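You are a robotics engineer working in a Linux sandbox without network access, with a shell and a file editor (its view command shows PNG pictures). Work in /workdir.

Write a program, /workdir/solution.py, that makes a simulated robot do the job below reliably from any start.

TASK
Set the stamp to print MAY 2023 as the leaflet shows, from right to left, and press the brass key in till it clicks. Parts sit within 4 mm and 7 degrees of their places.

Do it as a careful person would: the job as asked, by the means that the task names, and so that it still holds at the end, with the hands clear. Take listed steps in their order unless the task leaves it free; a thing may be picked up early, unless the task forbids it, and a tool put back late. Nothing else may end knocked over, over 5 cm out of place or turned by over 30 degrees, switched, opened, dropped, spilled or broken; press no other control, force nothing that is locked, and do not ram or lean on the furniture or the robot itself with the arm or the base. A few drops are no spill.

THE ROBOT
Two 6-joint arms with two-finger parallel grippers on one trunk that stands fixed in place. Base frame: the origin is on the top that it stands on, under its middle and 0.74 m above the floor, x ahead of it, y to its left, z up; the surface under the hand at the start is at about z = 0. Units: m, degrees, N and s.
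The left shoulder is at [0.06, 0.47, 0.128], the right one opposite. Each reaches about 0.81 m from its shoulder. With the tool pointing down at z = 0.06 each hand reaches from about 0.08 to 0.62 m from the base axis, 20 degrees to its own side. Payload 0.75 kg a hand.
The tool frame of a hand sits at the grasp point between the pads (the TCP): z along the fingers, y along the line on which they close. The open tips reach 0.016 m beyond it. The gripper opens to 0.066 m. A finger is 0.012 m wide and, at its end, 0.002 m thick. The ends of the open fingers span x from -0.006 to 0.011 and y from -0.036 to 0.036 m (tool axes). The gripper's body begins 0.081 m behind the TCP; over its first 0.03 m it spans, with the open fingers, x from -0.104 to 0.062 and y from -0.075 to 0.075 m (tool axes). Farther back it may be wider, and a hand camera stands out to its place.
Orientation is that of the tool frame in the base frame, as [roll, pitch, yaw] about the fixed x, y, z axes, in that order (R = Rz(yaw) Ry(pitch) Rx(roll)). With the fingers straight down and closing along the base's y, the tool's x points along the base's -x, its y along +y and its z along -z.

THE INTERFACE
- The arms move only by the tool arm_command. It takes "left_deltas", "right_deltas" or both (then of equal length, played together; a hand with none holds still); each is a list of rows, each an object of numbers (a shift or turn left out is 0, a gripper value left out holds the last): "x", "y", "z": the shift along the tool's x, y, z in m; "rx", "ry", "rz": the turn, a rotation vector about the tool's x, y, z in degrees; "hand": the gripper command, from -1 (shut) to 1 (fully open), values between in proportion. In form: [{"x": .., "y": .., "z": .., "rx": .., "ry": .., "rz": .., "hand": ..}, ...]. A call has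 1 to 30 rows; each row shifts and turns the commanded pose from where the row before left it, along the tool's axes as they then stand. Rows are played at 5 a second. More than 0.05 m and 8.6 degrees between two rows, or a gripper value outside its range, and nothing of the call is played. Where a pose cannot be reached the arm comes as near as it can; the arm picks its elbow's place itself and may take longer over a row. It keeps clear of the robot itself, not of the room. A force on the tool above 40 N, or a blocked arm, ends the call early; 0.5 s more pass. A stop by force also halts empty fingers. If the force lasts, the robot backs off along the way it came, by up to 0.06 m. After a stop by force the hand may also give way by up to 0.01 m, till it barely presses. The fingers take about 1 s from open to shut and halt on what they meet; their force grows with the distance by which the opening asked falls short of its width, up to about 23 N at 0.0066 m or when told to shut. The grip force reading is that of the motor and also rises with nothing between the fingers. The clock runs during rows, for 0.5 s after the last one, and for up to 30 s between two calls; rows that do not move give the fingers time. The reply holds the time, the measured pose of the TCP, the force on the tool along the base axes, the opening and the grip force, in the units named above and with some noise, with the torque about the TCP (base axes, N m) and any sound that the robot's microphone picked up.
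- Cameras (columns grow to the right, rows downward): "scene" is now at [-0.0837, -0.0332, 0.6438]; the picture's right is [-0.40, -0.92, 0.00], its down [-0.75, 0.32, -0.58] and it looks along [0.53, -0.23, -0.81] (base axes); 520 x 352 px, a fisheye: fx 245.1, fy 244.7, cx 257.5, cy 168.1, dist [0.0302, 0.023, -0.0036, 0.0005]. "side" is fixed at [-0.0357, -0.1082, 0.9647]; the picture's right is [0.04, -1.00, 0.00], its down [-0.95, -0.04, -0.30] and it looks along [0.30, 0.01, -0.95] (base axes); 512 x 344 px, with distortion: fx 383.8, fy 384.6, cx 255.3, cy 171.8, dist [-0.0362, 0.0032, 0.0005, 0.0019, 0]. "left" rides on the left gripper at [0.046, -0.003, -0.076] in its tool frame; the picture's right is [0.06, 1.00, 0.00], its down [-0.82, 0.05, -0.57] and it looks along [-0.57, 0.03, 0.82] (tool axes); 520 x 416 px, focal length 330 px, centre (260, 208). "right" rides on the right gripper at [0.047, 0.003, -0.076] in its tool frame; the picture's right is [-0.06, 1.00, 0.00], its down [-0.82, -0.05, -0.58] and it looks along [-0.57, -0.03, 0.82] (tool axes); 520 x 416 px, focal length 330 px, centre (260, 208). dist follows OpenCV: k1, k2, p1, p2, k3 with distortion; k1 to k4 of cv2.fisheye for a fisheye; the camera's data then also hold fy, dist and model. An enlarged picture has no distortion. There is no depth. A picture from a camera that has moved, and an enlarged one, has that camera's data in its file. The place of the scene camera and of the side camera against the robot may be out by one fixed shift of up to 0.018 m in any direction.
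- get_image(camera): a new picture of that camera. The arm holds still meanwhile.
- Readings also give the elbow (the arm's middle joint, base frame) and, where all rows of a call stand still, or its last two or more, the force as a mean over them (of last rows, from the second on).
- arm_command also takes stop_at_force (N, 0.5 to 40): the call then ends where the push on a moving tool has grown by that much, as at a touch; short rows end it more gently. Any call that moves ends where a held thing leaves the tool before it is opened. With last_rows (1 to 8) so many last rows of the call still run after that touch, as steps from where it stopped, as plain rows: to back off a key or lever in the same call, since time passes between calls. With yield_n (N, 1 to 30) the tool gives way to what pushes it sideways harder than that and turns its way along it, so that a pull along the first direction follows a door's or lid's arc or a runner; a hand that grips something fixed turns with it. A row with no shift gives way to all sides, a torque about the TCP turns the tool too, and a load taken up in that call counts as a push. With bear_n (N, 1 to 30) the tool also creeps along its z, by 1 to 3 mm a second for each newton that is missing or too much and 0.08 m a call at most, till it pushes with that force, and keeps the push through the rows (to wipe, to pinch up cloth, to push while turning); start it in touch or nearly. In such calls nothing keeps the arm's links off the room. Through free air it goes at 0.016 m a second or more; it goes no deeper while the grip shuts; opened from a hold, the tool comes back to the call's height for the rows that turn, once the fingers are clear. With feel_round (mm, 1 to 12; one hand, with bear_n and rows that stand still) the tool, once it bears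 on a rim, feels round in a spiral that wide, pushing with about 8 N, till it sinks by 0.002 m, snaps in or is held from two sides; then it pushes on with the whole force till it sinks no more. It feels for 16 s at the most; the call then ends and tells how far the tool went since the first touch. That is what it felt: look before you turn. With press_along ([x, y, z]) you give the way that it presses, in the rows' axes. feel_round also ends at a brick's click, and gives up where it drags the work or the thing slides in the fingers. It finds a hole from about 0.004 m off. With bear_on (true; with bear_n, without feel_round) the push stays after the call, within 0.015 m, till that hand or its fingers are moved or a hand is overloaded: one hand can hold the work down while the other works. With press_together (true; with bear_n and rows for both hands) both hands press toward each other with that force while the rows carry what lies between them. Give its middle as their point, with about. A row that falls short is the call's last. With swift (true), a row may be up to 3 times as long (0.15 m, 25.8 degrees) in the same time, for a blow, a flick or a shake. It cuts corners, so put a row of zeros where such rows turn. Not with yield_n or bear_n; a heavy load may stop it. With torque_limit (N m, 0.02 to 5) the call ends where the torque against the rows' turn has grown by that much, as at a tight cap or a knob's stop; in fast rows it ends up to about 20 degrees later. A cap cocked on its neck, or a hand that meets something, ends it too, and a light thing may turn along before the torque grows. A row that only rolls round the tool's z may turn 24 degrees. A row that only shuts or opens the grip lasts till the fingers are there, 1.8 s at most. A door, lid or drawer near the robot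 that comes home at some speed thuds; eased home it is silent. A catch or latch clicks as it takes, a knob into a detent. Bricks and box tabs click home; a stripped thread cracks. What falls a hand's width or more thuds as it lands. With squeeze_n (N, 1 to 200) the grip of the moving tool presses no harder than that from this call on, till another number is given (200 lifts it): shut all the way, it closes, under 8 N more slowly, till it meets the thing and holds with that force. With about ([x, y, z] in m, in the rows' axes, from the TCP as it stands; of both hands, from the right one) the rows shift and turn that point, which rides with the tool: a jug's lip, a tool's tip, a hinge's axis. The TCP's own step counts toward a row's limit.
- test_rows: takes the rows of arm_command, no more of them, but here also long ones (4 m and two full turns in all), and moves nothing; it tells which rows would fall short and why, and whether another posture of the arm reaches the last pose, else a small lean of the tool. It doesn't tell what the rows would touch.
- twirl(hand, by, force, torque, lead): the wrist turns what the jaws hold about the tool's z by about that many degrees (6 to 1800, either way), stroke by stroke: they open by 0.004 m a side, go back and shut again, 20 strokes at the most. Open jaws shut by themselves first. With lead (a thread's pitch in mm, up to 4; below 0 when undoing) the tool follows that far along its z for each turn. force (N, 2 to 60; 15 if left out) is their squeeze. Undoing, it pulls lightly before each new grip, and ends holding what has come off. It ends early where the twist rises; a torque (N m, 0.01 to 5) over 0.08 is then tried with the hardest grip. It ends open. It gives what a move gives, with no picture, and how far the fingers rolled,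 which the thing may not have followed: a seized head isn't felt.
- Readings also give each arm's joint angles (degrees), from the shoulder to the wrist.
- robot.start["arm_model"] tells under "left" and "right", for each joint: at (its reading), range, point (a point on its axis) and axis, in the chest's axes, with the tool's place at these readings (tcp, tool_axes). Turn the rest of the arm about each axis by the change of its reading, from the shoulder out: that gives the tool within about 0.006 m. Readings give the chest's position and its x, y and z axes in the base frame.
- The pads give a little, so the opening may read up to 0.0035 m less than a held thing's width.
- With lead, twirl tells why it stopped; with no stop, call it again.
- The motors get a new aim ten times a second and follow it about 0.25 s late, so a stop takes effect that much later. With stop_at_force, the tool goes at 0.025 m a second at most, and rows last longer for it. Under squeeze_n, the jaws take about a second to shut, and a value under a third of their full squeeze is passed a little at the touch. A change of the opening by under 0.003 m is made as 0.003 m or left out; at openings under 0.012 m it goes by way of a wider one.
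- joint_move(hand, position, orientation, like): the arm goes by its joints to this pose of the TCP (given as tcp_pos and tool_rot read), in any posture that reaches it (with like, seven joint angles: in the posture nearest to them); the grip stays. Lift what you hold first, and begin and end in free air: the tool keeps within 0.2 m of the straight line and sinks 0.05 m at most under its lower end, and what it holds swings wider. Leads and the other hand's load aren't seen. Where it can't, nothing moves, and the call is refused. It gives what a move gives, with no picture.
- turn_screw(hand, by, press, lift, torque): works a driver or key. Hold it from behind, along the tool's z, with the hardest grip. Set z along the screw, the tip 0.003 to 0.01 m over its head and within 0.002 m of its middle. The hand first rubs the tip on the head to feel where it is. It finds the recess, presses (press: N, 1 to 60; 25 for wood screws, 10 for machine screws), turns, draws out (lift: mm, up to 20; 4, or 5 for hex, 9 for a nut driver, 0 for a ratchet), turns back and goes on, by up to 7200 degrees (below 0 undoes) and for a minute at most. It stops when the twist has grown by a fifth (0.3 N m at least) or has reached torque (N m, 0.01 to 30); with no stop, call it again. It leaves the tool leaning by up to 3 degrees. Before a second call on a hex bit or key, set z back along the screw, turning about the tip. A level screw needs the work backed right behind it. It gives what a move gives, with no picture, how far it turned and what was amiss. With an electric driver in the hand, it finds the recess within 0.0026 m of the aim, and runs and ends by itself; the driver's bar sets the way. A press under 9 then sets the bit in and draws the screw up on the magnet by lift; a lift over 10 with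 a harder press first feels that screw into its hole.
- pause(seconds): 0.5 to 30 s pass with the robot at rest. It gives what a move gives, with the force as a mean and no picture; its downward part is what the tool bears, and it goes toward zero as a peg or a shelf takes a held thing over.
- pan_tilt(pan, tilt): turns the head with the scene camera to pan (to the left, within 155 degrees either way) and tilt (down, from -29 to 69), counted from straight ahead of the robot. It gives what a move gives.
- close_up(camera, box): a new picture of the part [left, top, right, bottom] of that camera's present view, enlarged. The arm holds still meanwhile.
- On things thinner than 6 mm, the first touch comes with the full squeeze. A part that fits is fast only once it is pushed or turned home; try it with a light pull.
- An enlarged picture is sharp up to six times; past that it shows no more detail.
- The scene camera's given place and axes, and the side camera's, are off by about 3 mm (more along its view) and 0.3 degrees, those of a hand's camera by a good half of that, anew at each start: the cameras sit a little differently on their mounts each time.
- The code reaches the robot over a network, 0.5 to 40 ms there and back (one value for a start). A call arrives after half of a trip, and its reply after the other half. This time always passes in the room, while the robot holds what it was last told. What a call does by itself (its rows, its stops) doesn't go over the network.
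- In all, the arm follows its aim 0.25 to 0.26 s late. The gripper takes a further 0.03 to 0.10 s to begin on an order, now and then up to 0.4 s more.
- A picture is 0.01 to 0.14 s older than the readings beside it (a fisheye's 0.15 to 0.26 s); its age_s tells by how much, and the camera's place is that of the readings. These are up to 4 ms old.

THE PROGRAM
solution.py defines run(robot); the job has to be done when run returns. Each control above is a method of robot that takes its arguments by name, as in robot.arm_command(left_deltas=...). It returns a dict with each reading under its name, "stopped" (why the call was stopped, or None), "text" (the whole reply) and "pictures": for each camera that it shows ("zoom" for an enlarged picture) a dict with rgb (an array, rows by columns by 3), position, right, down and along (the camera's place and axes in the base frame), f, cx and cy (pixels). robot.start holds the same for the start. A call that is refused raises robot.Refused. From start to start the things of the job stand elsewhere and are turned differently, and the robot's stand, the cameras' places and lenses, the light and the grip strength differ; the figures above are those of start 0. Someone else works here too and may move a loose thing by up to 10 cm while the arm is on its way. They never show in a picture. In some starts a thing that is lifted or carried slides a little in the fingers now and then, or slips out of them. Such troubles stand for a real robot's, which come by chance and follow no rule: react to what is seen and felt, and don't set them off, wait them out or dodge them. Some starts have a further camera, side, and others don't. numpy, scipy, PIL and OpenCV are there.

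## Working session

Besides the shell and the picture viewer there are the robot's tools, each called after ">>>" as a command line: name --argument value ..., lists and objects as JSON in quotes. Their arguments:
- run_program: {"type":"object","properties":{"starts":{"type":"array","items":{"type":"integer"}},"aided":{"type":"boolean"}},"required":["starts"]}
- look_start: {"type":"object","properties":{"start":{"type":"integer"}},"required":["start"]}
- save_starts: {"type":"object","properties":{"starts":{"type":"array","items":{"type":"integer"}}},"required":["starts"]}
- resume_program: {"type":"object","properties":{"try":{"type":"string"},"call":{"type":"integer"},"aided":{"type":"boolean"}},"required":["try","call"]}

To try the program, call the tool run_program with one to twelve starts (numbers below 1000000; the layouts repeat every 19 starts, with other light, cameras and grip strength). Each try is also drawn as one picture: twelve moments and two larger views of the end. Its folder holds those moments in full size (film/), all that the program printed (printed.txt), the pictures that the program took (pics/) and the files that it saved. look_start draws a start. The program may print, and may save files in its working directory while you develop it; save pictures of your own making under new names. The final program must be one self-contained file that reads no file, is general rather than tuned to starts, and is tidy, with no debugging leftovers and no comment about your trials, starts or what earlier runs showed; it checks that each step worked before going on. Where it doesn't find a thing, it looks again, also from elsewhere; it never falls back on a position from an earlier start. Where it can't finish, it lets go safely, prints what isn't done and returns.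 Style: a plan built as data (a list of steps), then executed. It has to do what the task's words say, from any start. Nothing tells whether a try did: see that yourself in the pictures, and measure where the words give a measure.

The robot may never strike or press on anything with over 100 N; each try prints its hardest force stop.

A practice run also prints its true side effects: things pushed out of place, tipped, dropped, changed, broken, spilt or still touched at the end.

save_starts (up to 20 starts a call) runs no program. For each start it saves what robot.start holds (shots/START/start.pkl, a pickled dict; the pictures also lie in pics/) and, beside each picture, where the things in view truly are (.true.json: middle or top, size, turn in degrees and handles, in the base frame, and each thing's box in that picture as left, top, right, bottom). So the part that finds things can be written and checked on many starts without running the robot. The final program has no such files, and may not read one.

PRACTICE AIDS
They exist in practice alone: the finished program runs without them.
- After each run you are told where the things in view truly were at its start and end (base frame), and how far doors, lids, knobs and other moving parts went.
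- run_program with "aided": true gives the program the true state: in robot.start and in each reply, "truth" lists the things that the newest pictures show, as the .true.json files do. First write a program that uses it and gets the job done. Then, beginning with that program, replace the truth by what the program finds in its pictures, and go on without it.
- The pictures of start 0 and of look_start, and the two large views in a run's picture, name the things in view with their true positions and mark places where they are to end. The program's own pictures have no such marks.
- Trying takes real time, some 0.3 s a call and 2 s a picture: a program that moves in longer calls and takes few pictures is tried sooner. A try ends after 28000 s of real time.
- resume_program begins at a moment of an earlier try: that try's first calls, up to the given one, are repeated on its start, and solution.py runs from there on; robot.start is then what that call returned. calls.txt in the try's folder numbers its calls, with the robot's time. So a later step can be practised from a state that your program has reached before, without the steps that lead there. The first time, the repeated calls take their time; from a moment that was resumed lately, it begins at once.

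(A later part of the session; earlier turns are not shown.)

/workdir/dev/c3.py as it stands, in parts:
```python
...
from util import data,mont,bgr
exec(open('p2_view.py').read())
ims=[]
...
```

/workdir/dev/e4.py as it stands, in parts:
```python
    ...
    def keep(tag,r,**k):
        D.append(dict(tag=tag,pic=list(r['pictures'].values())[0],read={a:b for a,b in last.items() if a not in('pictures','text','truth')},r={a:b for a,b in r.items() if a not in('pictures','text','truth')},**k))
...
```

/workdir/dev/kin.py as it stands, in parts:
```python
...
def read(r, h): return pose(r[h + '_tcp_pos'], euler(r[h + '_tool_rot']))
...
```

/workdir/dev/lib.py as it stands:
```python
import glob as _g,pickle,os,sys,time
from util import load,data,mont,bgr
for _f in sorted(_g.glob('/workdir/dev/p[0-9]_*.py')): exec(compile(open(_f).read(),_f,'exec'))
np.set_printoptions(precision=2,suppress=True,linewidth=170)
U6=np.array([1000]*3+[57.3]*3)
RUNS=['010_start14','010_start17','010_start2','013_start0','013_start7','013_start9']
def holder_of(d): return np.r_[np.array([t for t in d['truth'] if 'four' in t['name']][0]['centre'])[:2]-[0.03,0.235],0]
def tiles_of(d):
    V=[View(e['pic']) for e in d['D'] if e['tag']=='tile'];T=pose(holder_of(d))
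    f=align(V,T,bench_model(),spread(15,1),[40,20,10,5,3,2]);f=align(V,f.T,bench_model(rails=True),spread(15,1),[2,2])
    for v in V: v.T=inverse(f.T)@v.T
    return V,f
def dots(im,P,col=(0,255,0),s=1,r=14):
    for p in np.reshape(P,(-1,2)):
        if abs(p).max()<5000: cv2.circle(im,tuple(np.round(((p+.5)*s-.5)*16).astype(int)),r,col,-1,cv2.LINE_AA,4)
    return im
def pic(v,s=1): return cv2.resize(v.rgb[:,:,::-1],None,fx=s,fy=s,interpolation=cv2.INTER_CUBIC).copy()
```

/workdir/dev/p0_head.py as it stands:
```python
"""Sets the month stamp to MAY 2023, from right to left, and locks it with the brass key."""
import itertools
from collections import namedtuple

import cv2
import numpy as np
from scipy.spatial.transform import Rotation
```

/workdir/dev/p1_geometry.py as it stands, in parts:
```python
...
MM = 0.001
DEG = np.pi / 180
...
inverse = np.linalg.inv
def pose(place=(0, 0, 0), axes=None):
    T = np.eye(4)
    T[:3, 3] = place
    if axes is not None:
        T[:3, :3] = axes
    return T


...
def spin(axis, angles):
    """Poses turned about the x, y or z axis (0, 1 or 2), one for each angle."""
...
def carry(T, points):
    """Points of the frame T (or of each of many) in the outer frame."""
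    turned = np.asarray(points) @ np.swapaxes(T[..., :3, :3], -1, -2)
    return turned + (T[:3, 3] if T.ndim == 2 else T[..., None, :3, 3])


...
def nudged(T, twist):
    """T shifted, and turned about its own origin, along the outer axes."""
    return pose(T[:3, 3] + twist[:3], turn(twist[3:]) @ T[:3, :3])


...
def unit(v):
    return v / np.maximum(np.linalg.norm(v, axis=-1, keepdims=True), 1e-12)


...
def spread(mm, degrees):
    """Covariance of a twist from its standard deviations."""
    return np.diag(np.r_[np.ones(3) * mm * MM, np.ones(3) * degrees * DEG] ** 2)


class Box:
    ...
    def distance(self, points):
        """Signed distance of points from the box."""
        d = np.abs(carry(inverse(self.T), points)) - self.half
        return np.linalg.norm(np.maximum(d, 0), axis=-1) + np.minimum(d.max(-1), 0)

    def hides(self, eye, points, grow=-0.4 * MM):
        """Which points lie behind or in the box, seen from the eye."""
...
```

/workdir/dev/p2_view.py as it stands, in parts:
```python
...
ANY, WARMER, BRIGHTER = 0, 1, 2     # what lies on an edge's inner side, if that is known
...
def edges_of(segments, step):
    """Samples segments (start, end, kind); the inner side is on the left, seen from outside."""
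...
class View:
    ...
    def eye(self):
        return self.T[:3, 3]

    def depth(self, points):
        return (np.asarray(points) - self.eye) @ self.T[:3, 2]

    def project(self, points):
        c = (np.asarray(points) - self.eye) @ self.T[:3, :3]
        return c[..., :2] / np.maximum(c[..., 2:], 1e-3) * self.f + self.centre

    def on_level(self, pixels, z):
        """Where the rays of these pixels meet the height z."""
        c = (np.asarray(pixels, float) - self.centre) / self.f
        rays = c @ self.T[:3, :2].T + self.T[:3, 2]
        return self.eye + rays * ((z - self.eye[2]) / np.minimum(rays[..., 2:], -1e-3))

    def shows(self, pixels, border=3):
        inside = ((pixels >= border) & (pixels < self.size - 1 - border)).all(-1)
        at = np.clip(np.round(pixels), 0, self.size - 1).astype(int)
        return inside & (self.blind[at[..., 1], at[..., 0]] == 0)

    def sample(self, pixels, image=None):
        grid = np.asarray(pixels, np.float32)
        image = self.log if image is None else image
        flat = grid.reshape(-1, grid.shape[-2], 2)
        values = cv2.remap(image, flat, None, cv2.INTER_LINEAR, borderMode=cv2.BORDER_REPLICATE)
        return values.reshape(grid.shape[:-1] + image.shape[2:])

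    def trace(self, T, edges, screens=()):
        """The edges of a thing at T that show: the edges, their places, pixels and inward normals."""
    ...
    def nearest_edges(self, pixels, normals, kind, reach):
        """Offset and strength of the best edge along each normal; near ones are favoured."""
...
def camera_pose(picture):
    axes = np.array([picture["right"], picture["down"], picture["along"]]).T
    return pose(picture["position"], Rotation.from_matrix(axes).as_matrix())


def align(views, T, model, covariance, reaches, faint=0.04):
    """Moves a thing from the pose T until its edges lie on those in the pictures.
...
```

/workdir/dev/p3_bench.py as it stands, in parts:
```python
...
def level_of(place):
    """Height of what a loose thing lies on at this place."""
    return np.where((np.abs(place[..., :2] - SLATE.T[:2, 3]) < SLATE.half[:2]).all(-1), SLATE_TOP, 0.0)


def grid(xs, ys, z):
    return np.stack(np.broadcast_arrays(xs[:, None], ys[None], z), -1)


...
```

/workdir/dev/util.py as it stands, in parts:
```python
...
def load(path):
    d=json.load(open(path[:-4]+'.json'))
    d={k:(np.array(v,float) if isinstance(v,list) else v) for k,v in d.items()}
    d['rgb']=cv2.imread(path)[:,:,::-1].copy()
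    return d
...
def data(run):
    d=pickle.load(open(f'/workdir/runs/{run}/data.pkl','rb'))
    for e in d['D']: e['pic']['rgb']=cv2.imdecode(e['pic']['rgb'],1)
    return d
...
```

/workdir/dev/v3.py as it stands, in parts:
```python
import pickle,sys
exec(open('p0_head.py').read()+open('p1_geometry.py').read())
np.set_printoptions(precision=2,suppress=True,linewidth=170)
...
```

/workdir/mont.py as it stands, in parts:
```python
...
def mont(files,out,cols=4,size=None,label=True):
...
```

View /workdir/pics/a.png

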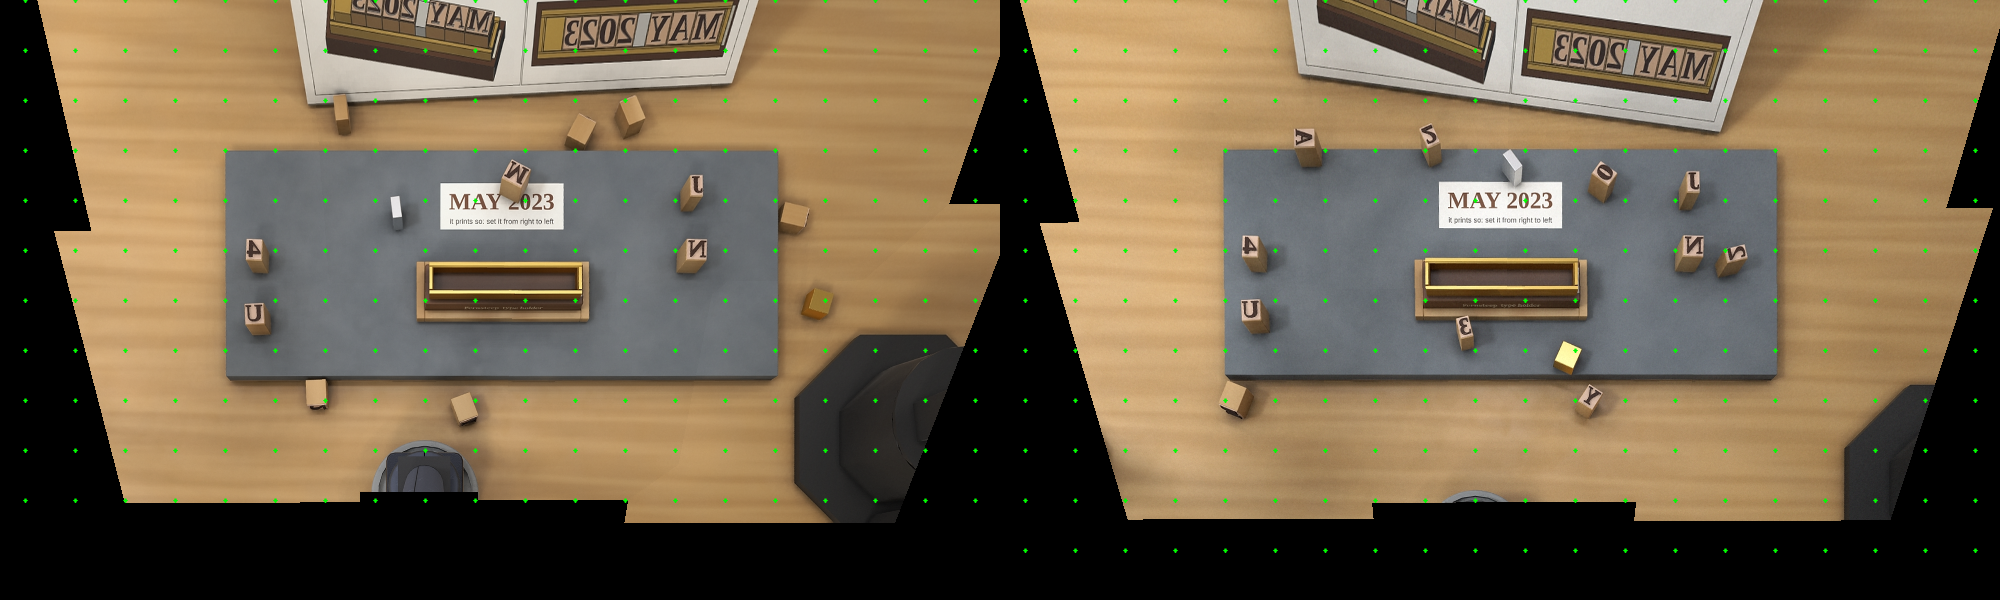

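View /workdir/pics/b.png

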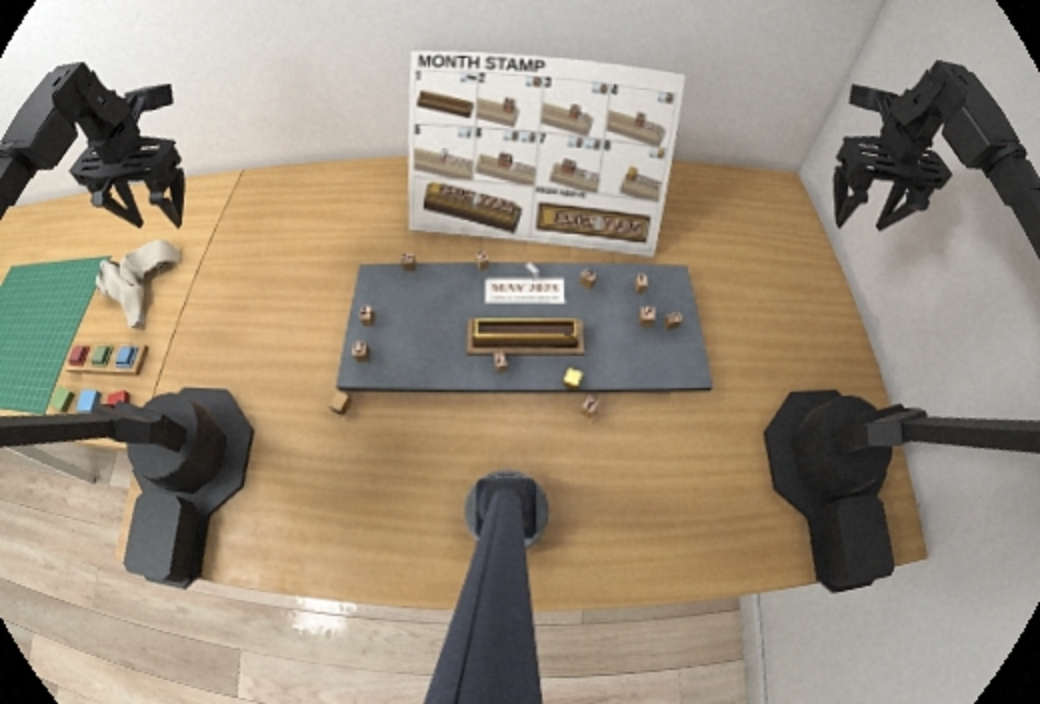

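```bash
cd /workdir/dev && cat > v4.py <<'E'
from lib import *
d=data('013_start9');p=d['D'][0]['pic'];K=np.array([[p['f'],0,p['cx']],[0,p['fy'],p['cy']],[0,0,1]])
uv=np.array([[411,52],[685,76],[407,230],[657,256]])/2
n=cv2.fisheye.undistortPoints(uv[None].astype(float),K,np.array(p['dist']))[0]
T=camera_pose(p);r=np.c_[n,np.ones(4)]@T[:3,:3].T;e=T[:3,3]
B=e+r[2:]*(-e[2]/r[2:,2:]);print(B,np.linalg.norm(B[0]-B[1]))
for z in(.22,.24,.265):
    A=e+r[:2]*((z-e[2])/r[:2,2:]);print(z,A.mean(0)-B.mean(0),np.linalg.norm(A[0]-A[1]))
print({k:v for k,v in p.items() if k!='rgb'});print({k:v for k,v in d['D'][1]['pic'].items() if k!='rgb'})
print([t for t in d['truth'] if 'letter a' in t['name'] or 'key' in t['name'] or 'letter m' in t['name']])
E
python3 v4.py
cat > p4_parts.py <<'E'


# ---------------------------------------------------------------- telling the parts apart
# A part's frame is at its middle: x toward the top of its character, z out of the printing face.

DEPTH, BLOCK_HEIGHT, PLAIN_HEIGHT, RELIEF = 20 * MM, 24.8 * MM, 21 * MM, 1.2 * MM
WIDTHS = {"M": 21, "A": 18, "Y": 16, "2": 14, "0": 14, "3": 12, "J": 12, "N": 20, "U": 18, "4": 16,
          "spacer": 9, "key": 14}
PLAIN = ("spacer", "key")
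SIZES = {name: np.array([DEPTH, width * MM, PLAIN_HEIGHT if name in PLAIN else BLOCK_HEIGHT])
         for name, width in WIDTHS.items()}
SQUARE_TURNS = np.round(Rotation.create_group("O").as_matrix())
CORNERS = np.array(list(itertools.product((-1, 1), repeat=3)))
BOX_EDGES = np.array([(a, b) for a, b in itertools.combinations(CORNERS, 2) if np.sum(a != b) == 1])

# Every box that a part at rest presents, and the parts and square turns that give it.
SHAPES = {}
for _name, _R in itertools.product(SIZES, SQUARE_TURNS):
    SHAPES.setdefault(tuple(np.abs(_R) @ SIZES[_name]), []).append((_name, _R))


class Part:
    def __init__(self, name, T, score=0.0):
        self.name, self.T, self.score = name, T, score
        self.size = SIZES[name]

    @property
    def place(self):
        return self.T[:3, 3]

    @property
    def box(self):
        return Box(self.T, self.size)


def facing(size, eye):
    """Which edges of a box show from an eye given in the box's frame."""
    middles = BOX_EDGES.mean(1)
    return ((middles != 0) & (middles * eye[..., None, :] > size / 2)).any(-1)


def box_model(size, screens=()):
    def model(view, T):
        shown = BOX_EDGES[facing(size, carry(inverse(T), view.eye))] * size / 2
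        return edges_of([(a, b, ANY) for a, b in shown], 1.2 * MM), screens
    return model


def edge_maps(view, count):
    """For count directions, how much each pixel looks like a sharp edge that runs that way."""
    sharp = view.log - cv2.GaussianBlur(view.log, (0, 0), 3)
    dx, dy = (cv2.Sobel(sharp, -1, *order, scale=1 / 8) for order in ((1, 0), (0, 1)))
    maps = []
    for angle in np.arange(count) * np.pi / count:
        across = np.linalg.norm(dy * np.cos(angle) - dx * np.sin(angle), axis=-1)
        along = np.linalg.norm(dx * np.cos(angle) + dy * np.sin(angle), axis=-1)
        strength = np.maximum(across - 1.5 * along, 0)
        maps.append(np.where(view.blind, 0, strength / (strength + 0.015) - 0.3))
    return np.array(maps, np.float32)


def rough_boxes(view, point, reach):
    """For each shape, its best pose within reach of a point: (score, shape, pose), the best first."""
    step, count = 0.7 * MM, 16
    patch = view.around(point, reach + 28 * MM, step)
    span = round(reach / step)
    shifts = np.stack(np.meshgrid(*[np.arange(-span, span + 1)] * 2), -1)
    windows = sliding_window_view(edge_maps(patch, count), shifts.shape[:2], (1, 2))
    middle = patch.project(point)
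    found = []
    for shape, level in itertools.product(SHAPES, (0.0, SLATE_TOP)):
        size = np.array(shape)
        places = patch.on_level(middle + shifts, level + size[2] / 2)
        gap = SLATE.distance(places * [1, 1, 0] + [0, 0, SLATE_TOP - 1 * MM])
        allowed = gap < 1 * MM if level else gap > size[:2].min() / 2 - 2 * MM
        if not allowed.any():
            continue
        poses = pose(places[span, span]) @ spin(2, np.arange(-45, 45, 6) * DEG)
        ends = patch.project(carry(poses, BOX_EDGES.reshape(-1, 3) * size / 2)).reshape(-1, 12, 2, 2)
        shown = facing(size, (inverse(poses) @ np.r_[patch.eye, 1])[:, :3])
        run = ends[:, :, 1] - ends[:, :, 0]
        way = np.round(np.arctan2(run[..., 1], run[..., 0]) / np.pi * count).astype(int) % count
        at = ends[:, :, :1] + np.linspace(0.1, 0.9, 5)[:, None] * run[:, :, None] - span
        at = np.clip(np.round(at), 0, np.array(windows.shape[2:0:-1]) - 1).astype(int)
        weight = shown * np.linalg.norm(run, axis=-1) * step / 5
        score = np.einsum("ye,yesij->yij", weight.astype(np.float32), windows[way[..., None], at[..., 1], at[..., 0]])
        yaw, i, j = np.unravel_index(np.where(allowed, score, -1).argmax(), score.shape)
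        found.append((score[yaw, i, j], shape, pose(places[i, j], poses[yaw, :3, :3])))
    return sorted(found, key=lambda f: -f[0])


def edge_score(view, T, size, screens):
    """How well a box's edges lie on edges of the picture; a perfect match of 0.1 m of edge counts 1."""
    edges, points, pixels, normals = view.trace(T, *box_model(size, screens)(view, T))
    if len(points) < 10:
        return -1.0
    scale = view.f / view.depth(T[:3, 3])
    width = max(0.3 * MM * scale, 0.7)
    offset, strength = view.nearest_edges(pixels, normals, edges.kind, 2 * width)
    match = strength / (strength + 0.04) * np.exp(-0.5 * (offset / width) ** 2)
    length = np.linalg.norm(view.project(points + 1.2 * MM * edges.along @ T[:3, :3].T) - pixels, axis=1) / scale
    return np.sum(length * (match - 0.3)) / 0.07


def fit_resting(view, T, size, screens):
    scale = view.f / view.depth(T[:3, 3])
    reaches = np.maximum(np.array([1.6, 1.0, 0.6]) * MM * scale, 1.5)
    return align([view], T, box_model(size, screens), spread([3, 3, 0.15], [0.2, 0.2, 8]), reaches).T
E
python3 - <<'E'
s=open('p2_view.py').read()
s=s.replace('''    def depth(self, points):''','''    def around(self, point, radius, step):
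        """The part of the picture round a point, at this many metres per pixel."""
        patch = copy.copy(self)
        zoom = self.depth(point) / self.f / step
        patch.size = np.full(2, 2 * round(radius / step) + 1)
        corner = self.project(point) * zoom - patch.size // 2
        patch.f, patch.centre = self.f * zoom, self.centre * zoom - corner

        def cut(image, **border):
            return cv2.warpAffine(image, np.c_[np.eye(2) * zoom, -corner], patch.size, **border)
        patch.log = cut(cv2.GaussianBlur(self.log, (0, 0), 0.5 / zoom), borderMode=cv2.BORDER_REPLICATE)
        patch.blind = cut(self.blind, borderValue=1)
        return patch

    def depth(self, points):''')
open('p2_view.py','w').write(s)
open('p0_head.py','w').write('''"""Sets the month stamp to MAY 2023, from right to left, and locks it with the brass key."""
import copy
import itertools
from collections import namedtuple

import cv2
import numpy as np
from numpy.lib.stride_tricks import sliding_window_view
from scipy.spatial.transform import Rotation
''')
E
cat >> lib.py <<'E'
NAMES={'letter m':'M','letter a':'A','letter y':'Y','figure two':'2','figure zero':'0','figure three':'3','letter j':'J','letter n':'N','letter u':'U','figure four':'4','blank spacer':'spacer','locking key':'key'}
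def name_of(t):
    for k,v in NAMES.items():
        if t['name'].startswith(k): return v
def draw_box(im,v,T,size,col=(0,255,0),s=1,r=10): return dots(im,v.trace(T,*box_model(np.array(size))(v,T))[2],col,s,r)
def crop(v,point,boxes,n=200,mm=32):
    c=v.project(point);s=n/2/(mm*MM*v.f/v.depth(point));M=np.c_[np.eye(2)*s,n/2-c*s]
    im=cv2.warpAffine(v.rgb[:,:,::-1].copy(),M,(n,n),flags=cv2.INTER_CUBIC)
    for T,size,col in boxes: dots(im,v.trace(T,*box_model(np.array(size))(v,T))[2]*s+M[:,2],col,r=9)
    return im
def text(im,t,y=12): cv2.putText(im,t,(2,y),0,.42,(0,0,0),3);cv2.putText(im,t,(2,y),0,.42,(255,255,255),1);return im
E
cat > v5.py <<'E'
from lib import *
ims=[];keep=[];t0=time.time()
for run in RUNS:
    d=data(run);V,f=tiles_of(d);H=holder_of(d)
    for t in d['truth']:
        n=name_of(t)
        if not n: continue
        c=np.array(t['centre'])-H;v=min(V,key=lambda v:np.abs(v.project(c)-260).max())
        R=rough_boxes(v,c+[.004,-.003,0],.012)
        F=[]
        for s,sh,T in R[:8]:
            T=fit_resting(v,T,np.array(sh),[SLATE]);F.append((edge_score(v,T,np.array(sh),[SLATE]),sh,T))
        F.sort(key=lambda f:-f[0]);s,sh,T=F[0]
        ok=n in [a for a,_ in SHAPES[sh]] and np.linalg.norm(T[:3,3]-c)<.003
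        keep.append((run,n,t,F))
        if not ok or run==RUNS[0]: ims.append(text(text(crop(v,c,[(T,sh,(0,255,0) if ok else (0,0,255))]),f'{n} {np.round(np.array(sh)*1e3).astype(int)} {s:.2f} {F[1][0]:.2f}'),str((T[:3,3]-c)*1e3),195))
print(time.time()-t0,len(keep),len(ims))
pickle.dump(keep,open('v5.pkl','wb'))
mont(ims[:40],'/workdir/pics/a.png',8)
E
python3 v5.py
```

```text
[[ 0.5   0.19  0.  ]
 [ 0.44 -0.24  0.  ]] 0.43881042469832054
0.22 [ 0.23 -0.03  0.22] 0.4807376962527047
0.24 [ 0.2  -0.02  0.24] 0.4576197498111223
0.265 [ 0.15 -0.02  0.27] 0.4287223167591444
{'position': array([-0.08, -0.  ,  0.64]), 'right': array([-0., -1.,  0.]), 'down': array([-0.87,  0.  , -0.5 ]), 'along': array([ 0.5 , -0.  , -0.87]), 'f': 245.1, 'cx': 257.5, 'cy': 168.1, 'fy': 244.7, 'dist': array([ 0.03,  0.02, -0.  ,  0.  ]), 'model': 'fisheye', 'age_s': 0.227}
{'position': array([-0.08, -0.  ,  0.64]), 'right': array([-0., -1.,  0.]), 'down': array([-0.87,  0.  , -0.5 ]), 'along': array([ 0.5 , -0.  , -0.87]), 'f': 1326.6, 'cx': 707.7, 'cy': 422.9, 'age_s': 0.237}
[{'name': 'letter m block', 'centre': [0.146, 0.235, 0.011], 'size': [0.021, 0.02, 0.026], 'yaw': -22.0, 'tilt': 90, 'foot_top_z': [0.0, 0.021]}, {'name': 'letter a block', 'centre': [0.381, 0.159, 0.027], 'size': [0.018, 0.02, 0.026], 'yaw': -179.0, 'tilt': 0, 'foot_top_z': [0.014, 0.04]}, {'name': 'locking key', 'centre': [0.183, -0.089, 0.021], 'size': [0.014, 0.02, 0.021], 'yaw': 157.0, 'tilt': 90, 'foot_top_z': [0.014, 0.028]}]
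17.582468032836914 78 36
```

View /workdir/pics/a.png

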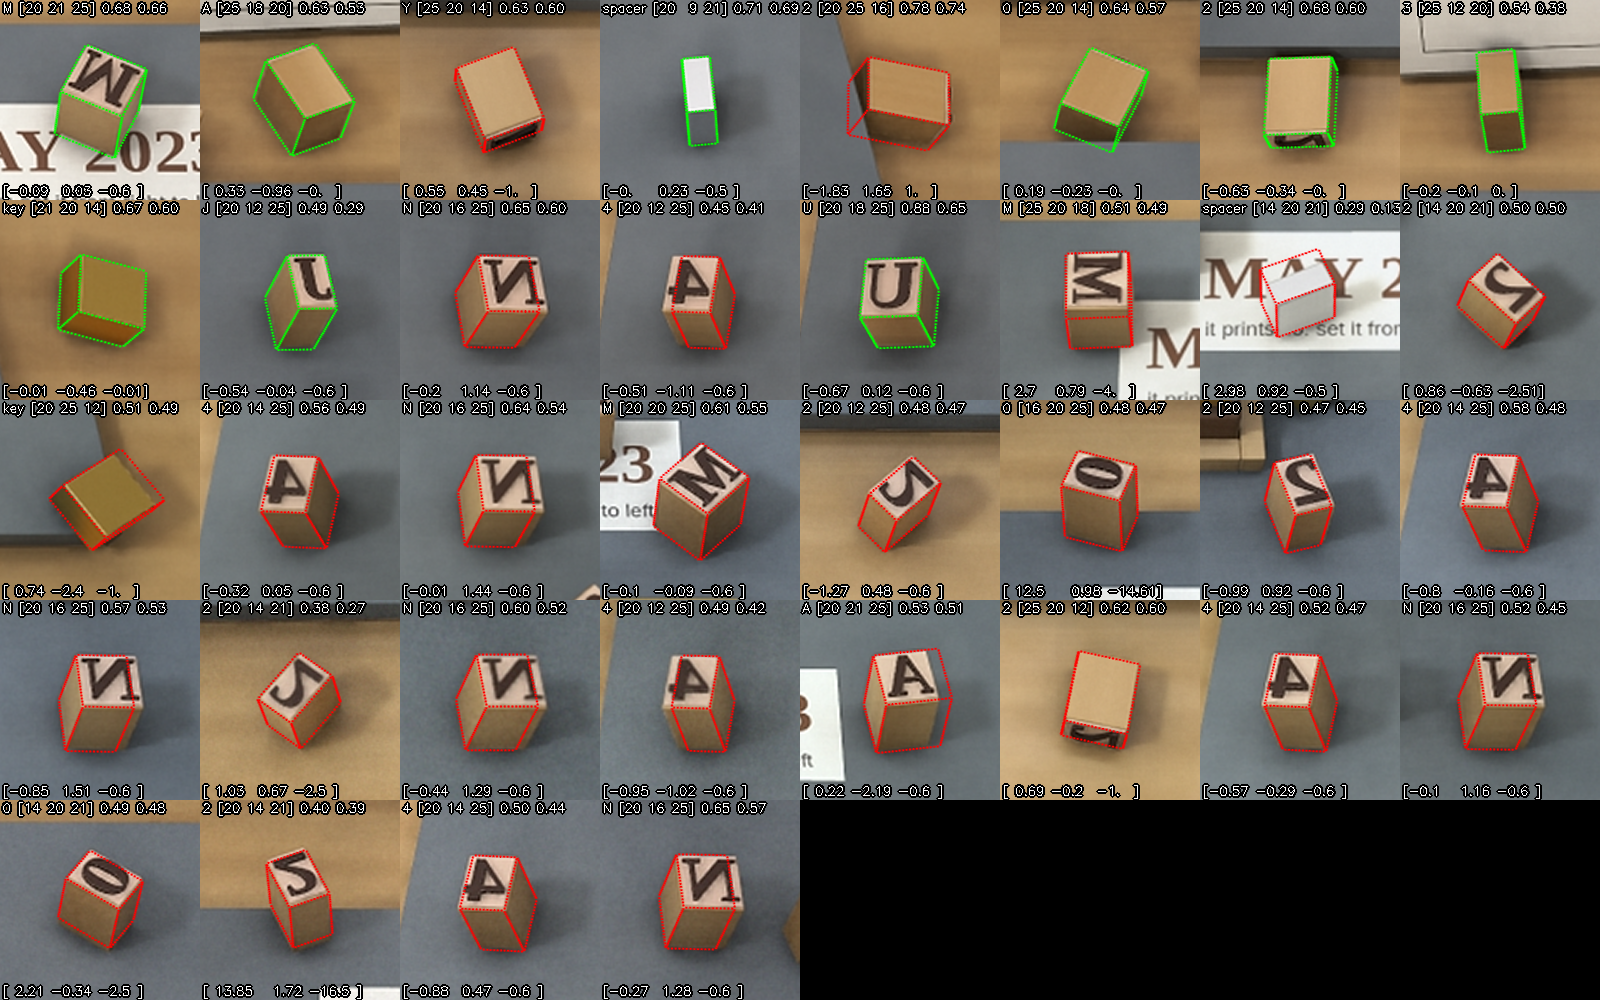

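```bash
cd /workdir/dev && cat > g1.py <<'E'
from lib import *
from scipy.optimize import minimize
acc={}
st=.25*MM;xs=np.arange(13*MM-st/2,-13*MM,-st)
def top(v,T,z): 
    a=np.exp(v.sample(v.project(carry(T,grid(xs,xs,z))))).mean(-1);return a/np.percentile(a[16:-16,30:-30],85)
for run in RUNS:
    d=data(run);V,f=tiles_of(d);H=holder_of(d)
    for t in d['truth']:
        n=name_of(t)
        if not n or n in PLAIN or t['tilt']: continue
        c=np.array(t['centre'])-H-[0,0,.0006];v=min(V,key=lambda v:np.abs(v.project(c)-260).max())
        v.log=np.log(v.rgb.astype(np.float32)+25)
        T=pose(c)@spin(2,(t['yaw']+90)*DEG)
        acc.setdefault(n,[]).append((v,T))
ims=[];out={}
for n,L in acc.items():
    A=np.mean([top(v,T,13*MM) for v,T in L],0)
    for it in range(2):
        S=[];Xs=[]
        for v,T in L:
            f=lambda x:top(v,nudged(T,np.r_[x[:2]*MM,0,0,0,x[2]*DEG]),13*MM)
            r=minimize(lambda x:-np.corrcoef(f(x)[14:-14,22:-22].ravel(),A[14:-14,22:-22].ravel())[0,1],np.zeros(3),method='Powell');Xs.append(r.x);S.append(f(r.x))
        A=np.mean(S,0)
    print(n,len(L),np.mean(Xs,0),np.std(Xs,0));out[n]=A
    im=cv2.resize(np.clip(A*220,0,255).astype(np.uint8),None,fx=3,fy=3);im=cv2.cvtColor(im,8);w=WIDTHS[n]*6
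    cv2.rectangle(im,(156-w,36),(156+w,276),(0,255,0));ims.append(im)
pickle.dump(out,open('g1.pkl','wb'));mont(ims,'/workdir/pics/a.png',5)
E
python3 g1.py
```

```text
M 5 [ 0.03 -0.1   0.05] [0.19 0.21 0.37]
J 6 [-0.01  0.   -0.01] [0.11 0.17 0.15]
N 6 [-0.01  0.01  0.02] [0.25 0.08 0.12]
4 6 [-0.02  0.02  0.05] [0.27 0.21 0.19]
U 6 [ 0.   -0.01  0.05] [0.2  0.19 0.45]
2 8 [-0.27  0.18 -0.06] [0.26 0.35 0.38]
3 5 [-0.24  0.1  -0.06] [0.48 0.08 0.29]
Y 4 [-0.11 -0.38  0.08] [0.26 0.24 0.21]
0 3 [-0.02 -0.22 -0.28] [0.18 0.14 0.21]
A 3 [0.11 0.37 0.11] [0.22 0.46 0.26]
```

View /workdir/pics/a.png

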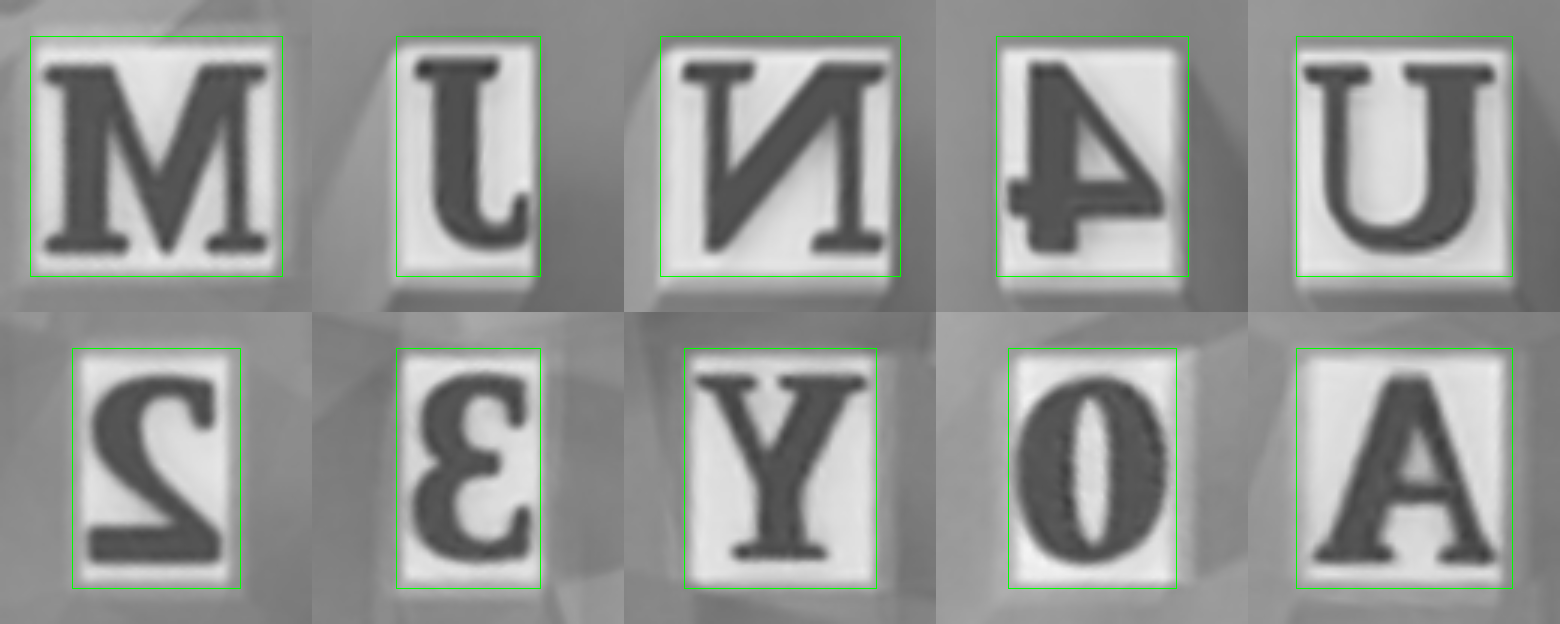

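```bash
cd /workdir/dev && cat > g2.py <<'E'
from lib import *
G=pickle.load(open('g1.pkl','rb'));art={}
for n,A in G.items():
    m=(A<.52).astype(np.uint8);k,lab,st,_=cv2.connectedComponentsWithStats(m);i=lab[40:64,40:64][m[40:64,40:64]>0];i=np.bincount(i).argmax()
    m=(lab==i);m[:17]=0;m[90:]=0;ys,xs=np.nonzero(m);cy=(ys.min()+ys.max())/2;cx=(xs.min()+xs.max())/2;w=WIDTHS[n]
    print(n,(ys.max()-ys.min()+1)/4,(xs.max()-xs.min()+1)/4)
    B=cv2.getRectSubPix(m.astype(np.float32),(4*w,64),(cx,cy));B=cv2.resize(B,(w,16),interpolation=cv2.INTER_AREA)
    art[n]=[''.join('.+#'[int(np.clip(round(b*2),0,2))] for b in r) for r in B]
s=''
for grp in ('MAY203','JNU4'):
    s+=f'    "{grp}": """\n'+''.join('    '+' '.join(art[n][r] for n in grp)+'\n' for r in range(16))+'    """,\n'
src=open('p4_parts.py').read()
src=src.replace("# Every box that a part",'''# The raised characters as the blocks show them (mirrored), one cell to a millimetre.
TYPEFACE = {
'''+s+'''}
GLYPHS = {name: np.pad(np.float32([[".+#".index(cell) / 2 for cell in row] for row in art.split()[i::len(names)]]),
                       ((2, 2), (0, 0)))
          for names, art in TYPEFACE.items() for i, name in enumerate(names)}

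# Every box that a part''')
open('p4_parts.py','w').write(src);print(s[:1800])
E
python3 g2.py
cat >> p4_parts.py <<'E'


def glyph_poses(view, point, reach):
    """For each character, the pose of the standing block within reach of a point that matches it best."""
    span = np.arange(1, -1.001, -1 / round(reach / MM + 10)) * round(reach / MM + 10) * MM
    best = {}
    for level, yaw in itertools.product((0.0, SLATE_TOP), np.arange(0, 360, 6) * DEG):
        z = level + BLOCK_HEIGHT + RELIEF
        frame = pose(view.on_level(view.project(point), z)) @ spin(2, yaw)
        places = carry(frame, grid(span, span, 0))
        ink = -view.sample(view.project(places)).mean(-1)
        for name, glyph in GLYPHS.items():
            match = cv2.matchTemplate(ink, glyph[1:-1, 1:-1], cv2.TM_CCOEFF_NORMED)
            _, score, _, (j, i) = cv2.minMaxLoc(match)
            place = (places[i, j] + places[i + 17, j + glyph.shape[1] - 3]) / 2
            if level_of(place) == level and score > best.get((name, level), (0.5,))[0]:
                best[name, level] = score, name, pose(place - (RELIEF + BLOCK_HEIGHT / 2) * Z, frame[:3, :3])
    return sorted(best.values(), key=lambda b: -b[0])


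def faces_of(view, T, size, screens):
    """The faces of a box that show: axis, side, area as seen and a grid of points 1.5 mm inside the rim."""
    eye = carry(inverse(T), view.eye)
    for axis, side in itertools.product(range(3), (-1, 1)):
        normal = side * np.eye(3)[axis]
        slant = normal @ unit(eye - normal * size / 2)
        if slant > 0.12:
            spans = [[side * s / 2] if k == axis else np.arange(1.5 * MM - s / 2, s / 2 - 1.4 * MM, MM)
                     for k, s in enumerate(size)]
            points = carry(T, np.stack(np.meshgrid(*spans, indexing="ij"), -1).squeeze())
            hidden = np.any([box.hides(view.eye, points) for box in screens], 0) | ~view.shows(view.project(points))
            yield normal, slant * size.prod() / size[axis] * (1 - hidden.mean()), points, ~hidden


def glyph_match(view, part):
    """Correlation of a block's printing face with its character."""
    glyph = GLYPHS[part.name][1:-1, 1:-1]
    xs, ys = ((n - 1) / 2 - np.arange(-2, n + 1.1, 0.5)[2:-1] for n in glyph.shape)
    ink = -view.sample(view.project(carry(part.T, grid(xs * MM, ys * MM, BLOCK_HEIGHT / 2 + RELIEF * 0.7)))).mean(-1)
    return cv2.matchTemplate(ink, cv2.resize(glyph, None, fx=2, fy=2), cv2.TM_CCOEFF_NORMED).max()
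E
cat > v6.py <<'E'
from lib import *
t0=time.time();rows=[]
def roughness(v,pts,ok):
    L=v.sample(v.project(pts));d=np.linalg.norm(L-cv2.GaussianBlur(L,(0,0),2.5),axis=-1)
    return (d/(d+.1))[ok].mean() if ok.any() else 0,np.median(L[ok],0) if ok.any() else np.zeros(3)
for run in RUNS:
    d=data(run);V,f=tiles_of(d);H=holder_of(d)
    v=V[1];ref=np.median(v.sample(v.project(grid(np.arange(.03,.13,.005),np.arange(.1,.2,.005),.014))).reshape(-1,3),0);print(run,np.exp(ref)-25)
    for t in d['truth']:
        n=name_of(t)
        if not n: continue
        c=np.array(t['centre'])-H;v=min(V,key=lambda v:np.abs(v.project(c)-260).max())
        g=glyph_poses(v,c+[.004,-.003,0],.012)
        s=''
        if t['tilt'] or n in PLAIN or run==RUNS[1]:
            F=[f for r,nn,tt,F in pickle.load(open('v5.pkl','rb')) if r==run and tt==t for f in F if n in[a for a,_ in SHAPES[f[1]]] and abs(f[2][2,3]-c[2])<.0012]
            if F:
              for nn,a,pts,ok in faces_of(v,F[0][2],np.array(F[0][1]),[SLATE]):
                if a>6e-5:
                    r,m=roughness(v,pts,ok);m=m-ref;s+=f' |{"T" if nn[2] else "s"} r{r:.2f} L{m.mean():.2f} rg{m[0]-m[1]:.2f} gb{m[1]-m[2]:.2f}'
            print(' ',n,t['tilt'],[(round(a,2),b) for a,b,_ in g[:2]],s)
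        elif g[0][1]!=n or g[0][0]<.8 or np.linalg.norm(g[0][2][:3,3]-c)>.002: print('  !',n,[(round(a,2),b) for a,b,_ in g[:3]],(g[0][2][:3,3]-c)*1000)
print(time.time()-t0)
E
python3 v6.py
```

```text
M 15.5 18.0
J 15.75 9.25
N 15.75 16.5
4 15.5 12.75
U 15.5 15.75
2 15.25 10.75
3 15.5 9.5
Y 15.0 13.75
0 15.0 12.0
A 15.25 14.75
    "MAY203": """
    ..+++++.......+####.. .......++++....... .+++++..+++++++. .....++++++... ......++++.... .....+++++..
    ..#####.......####+.. .......####....... ..###...+#####+. ...+########.. ...+######+... ...#######..
    ...####+.....+####... .......####+...... ...##....####... ..+###+...##.. ..+###..###+.. ..+##+...#..
    ...#####.....#####... ......+#####...... ...+#....###+... ..####....+#.. ..###+..####.. ..###....#+.
    ...#####+....#####... ......###+##...... ....#+..####.... ..###+........ .+###+..+###+. ..###.......
    ...#####+...+#####... ......###+.#+..... ....##..###+.... ..####........ .####+..+####. ..###+......
    ...###++#...###+##... .....+###..##..... .....#+####..... ..+###........ .####...+####. ..+###+.....
    ...###+.#+.+###.+#... .....###+..+#+.... .....#####+..... ...###+....... .####+..+####. ...#####....
    ...###..+#.###+.+#... ....+####..+#+.... ......####...... ....###....... .####+..+####. ..+###++....
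    ...###..+#####..+#... ....+#########.... ......####...... .....+##...... .####...+####. ..###.......
    ...###...####+..+#... ....####++++##+... ......###+...... ......+##..... .####+..+####. .+##+.......
    ...###...+###+..+#... ...+###+.....#+... ......###+...... .......+##+... .+###+..+###+. .###+.....+.
    ...###....###...+#... ...####......##... ......###+...... ........+##+.. ..####..+###.. .+###....+#.
    ...###....##+...+#... ...####......+#+.. ......####...... .+##########.. ..+###..###... ..###+...##.
    ..+####+..+#...+###.. ..#####+....+###.. ....++####+..... .+##########+. ...+######.... ..+#######+.
    .+#####+...+...++++.. ..++++++....++++.. ....+++++++..... ..++++++++++.. .....+++...... ....+++++...
    """,
    "JNU4": """
    .+######.... ..#+++#+.....+++++.. .+++++...+####+++. ...+##+.........
   
010_start14 [111.18 114.86 118.36]
  A 90 [(0.7, '4'), (0.67, '4')]  |s r0.20 L-0.40 rg0.27 gb0.39 |s r0.14 L-0.28 rg0.28 gb0.37 |T r0.11 L0.17 rg0.23 gb0.36
  Y 90 [(0.71, 'Y'), (0.71, 'J')]  |s r0.58 L-0.88 rg0.22 gb0.17 |T r0.10 L0.26 rg0.19 gb0.29
  spacer 0 [(0.62, 'J'), (0.54, '4')]  |s r0.12 L-0.18 rg-0.00 gb-0.00 |T r0.03 L0.60 rg0.03 gb0.02
  2 90 [(0.76, 'J'), (0.68, 'Y')]  |s r0.30 L-0.42 rg0.26 gb0.39 |T r0.09 L0.12 rg0.24 gb0.38
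  0 90 [(0.59, 'J'), (0.59, '4')]  |s r0.34 L-0.55 rg0.24 gb0.35 |T r0.08 L0.16 rg0.24 gb0.37
  2 90 [(0.72, 'J'), (0.65, 'Y')]  |s r0.72 L-0.61 rg0.24 gb0.20 |T r0.08 L0.29 rg0.20 gb0.30
  3 90 [(0.72, '4'), (0.66, 'Y')]  |s r0.14 L-0.46 rg0.28 gb0.39 |T r0.09 L0.15 rg0.24 gb0.36
  key 90 [(0.72, 'J'), (0.63, '4')]  |s r0.26 L-0.47 rg0.43 gb0.84 |s r0.24 L-0.43 rg0.38 gb0.72 |T r0.08 L-0.11 rg0.23 gb0.61
010_start17 [111.15 117.48 118.59]
  M 0 [(0.85, 'M'), (0.7, 'J')]  |s r0.15 L-0.22 rg0.21 gb0.31 |T r0.76 L0.05 rg0.18 gb0.12
  A 90 [(0.68, 'J'), (0.63, 'Y')]  |s r0.67 L-0.55 rg0.23 gb0.17 |T r0.11 L0.32 rg0.21 gb0.29
  Y 90 [(0.64, 'J'), (0.62, '4')]  |s r0.46 L-0.59 rg0.20 gb0.31 |T r0.11 L0.36 rg0.19 gb0.30
  spacer 0 [(0.81, 'J'), (0.68, 'Y')] 
  2 90 [(0.65, '4'), (0.64, 'J')]  |s r0.63 L-0.84 rg0.25 gb0.21 |s r0.17 L-0.33 rg0.25 gb0.35 |T r0.11 L0.15 rg0.24 gb0.36
  0 90 [(0.6, '4'), (0.59, '4')]  |s r0.14 L-0.43 rg0.29 gb0.39 |s r0.18 L0.00 rg0.26 gb0.39 |T r0.08 L0.21 rg0.24 gb0.35
  2 0 [(0.95, '2'), (0.67, 'J')]  |s r0.18 L-0.06 rg0.22 gb0.33 |T r0.78 L0.20 rg0.17 gb0.11
  3 0 [(0.89, '3'), (0.72, 'J')]  |s r0.15 L-0.04 rg0.21 gb0.33 |T r0.77 L0.05 rg0.18 gb0.13
  key 90 [(0.61, 'Y'), (0.6, 'Y')]  |s r0.29 L-0.47 rg0.27 gb0.56 |T r0.11 L-0.14 rg0.22 gb0.59
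  J 0 [(0.91, 'J'), (0.66, '3')]  |s r0.20 L-0.38 rg0.21 gb0.29 |s r0.18 L0.02 rg0.20 gb0.31 |T r0.77 L0.27 rg0.17 gb0.13
  4 0 [(0.91, '4'), (0.69, 'J')]  |s r0.23 L-0.38 rg0.20 gb0.28 |s r0.19 L-0.44 rg0.20 gb0.26 |T r0.74 L0.14 rg0.17 gb0.11
  N 0 [(0.89, 'N'), (0.73, 'A')]  |s r0.18 L-0.36 rg0.22 gb0.29 |s r0.16 L0.07 rg0.19 gb0.30 |T r0.74 L0.12 rg0.17 gb0.12
  U 0 [(0.9, 'U'), (0.75, 'J')]  |s r0.20 L-0.47 rg0.24 gb0.31 |s r0.16 L-0.42 rg0.23 gb0.27 |T r0.76 L0.15 rg0.17 gb0.12
010_start2 [ 99.44 107.88 115.28]
  A 90 [(0.69, 'Y'), (0.67, 'J')]  |s r0.69 L-0.38 rg0.24 gb0.20 |s r0.19 L-0.33 rg0.30 gb0.39 |T r0.10 L0.46 rg0.21 gb0.28
  spacer 90 [(0.71, 'J'), (0.71, 'J')]  |s r0.33 L0.08 rg0.22 gb0.33 |T r0.05 L0.74 rg0.06 gb0.05
  ! 0 [(0.93, '0'), (0.92, '0'), (0.62, 'J')] [ 12.56   0.75 -14.6 ]
  key 90 [(0.57, 'Y'), (0.55, 'A')]  |s r0.23 L-0.50 rg0.14 gb0.37 |s r0.27 L-0.65 rg0.20 gb0.46 |T r0.12 L0.18 rg0.21 gb0.59
013_start0 [ 98.48 105.42 108.49]
  spacer 90 [(0.67, '4'), (0.62, 'A')]  |T r0.09 L0.51 rg0.04 gb0.04
  key 90 [(0.7, '4'), (0.65, 'J')]  |T r0.13 L0.04 rg0.22 gb0.61
013_start7 [ 99.92 106.78 108.46]
  spacer 0 [(0.71, 'J'), (0.66, '4')]  |s r0.12 L-0.22 rg0.01 gb0.01 |T r0.13 L0.71 rg0.03 gb0.00
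  2 90 [(0.7, 'J'), (0.63, 'A')]  |s r0.72 L-0.49 rg0.23 gb0.17 |T r0.09 L0.37 rg0.21 gb0.29
  0 90 [(0.66, 'J'), (0.66, '4')]  |s r0.19 L-0.48 rg0.26 gb0.36 |s r0.16 L-0.13 rg0.27 gb0.39 |T r0.11 L0.33 rg0.22 gb0.34
  ! 3 [(0.85, '3'), (0.85, '3'), (0.75, 'J')] [ 13.03   2.26 -14.6 ]
  key 90 [(0.62, 'J'), (0.58, '4')]  |s r0.19 L-0.30 rg0.41 gb0.79 |s r0.29 L-0.10 rg0.35 gb0.62 |T r0.15 L0.58 rg0.09 gb0.41
013_start9 [108.2  113.36 118.44]
  M 90 [(0.71, 'J'), (0.62, '4')]  |s r0.53 L-0.78 rg0.22 gb0.15 |s r0.19 L-0.43 rg0.31 gb0.41 |T r0.09 L0.31 rg0.20 gb0.31
  spacer 0 [(0.58, '4'), (0.56, 'J')]  |s r0.12 L0.41 rg0.05 gb0.06 |s r0.19 L0.08 rg0.02 gb0.02 |T r0.07 L0.56 rg0.04 gb0.02
  key 90 [(0.56, 'J'), (0.53, '4')]  |s r0.27 L-0.41 rg0.34 gb0.63 |T r0.10 L0.57 rg0.06 gb0.38
11.134403228759766
```

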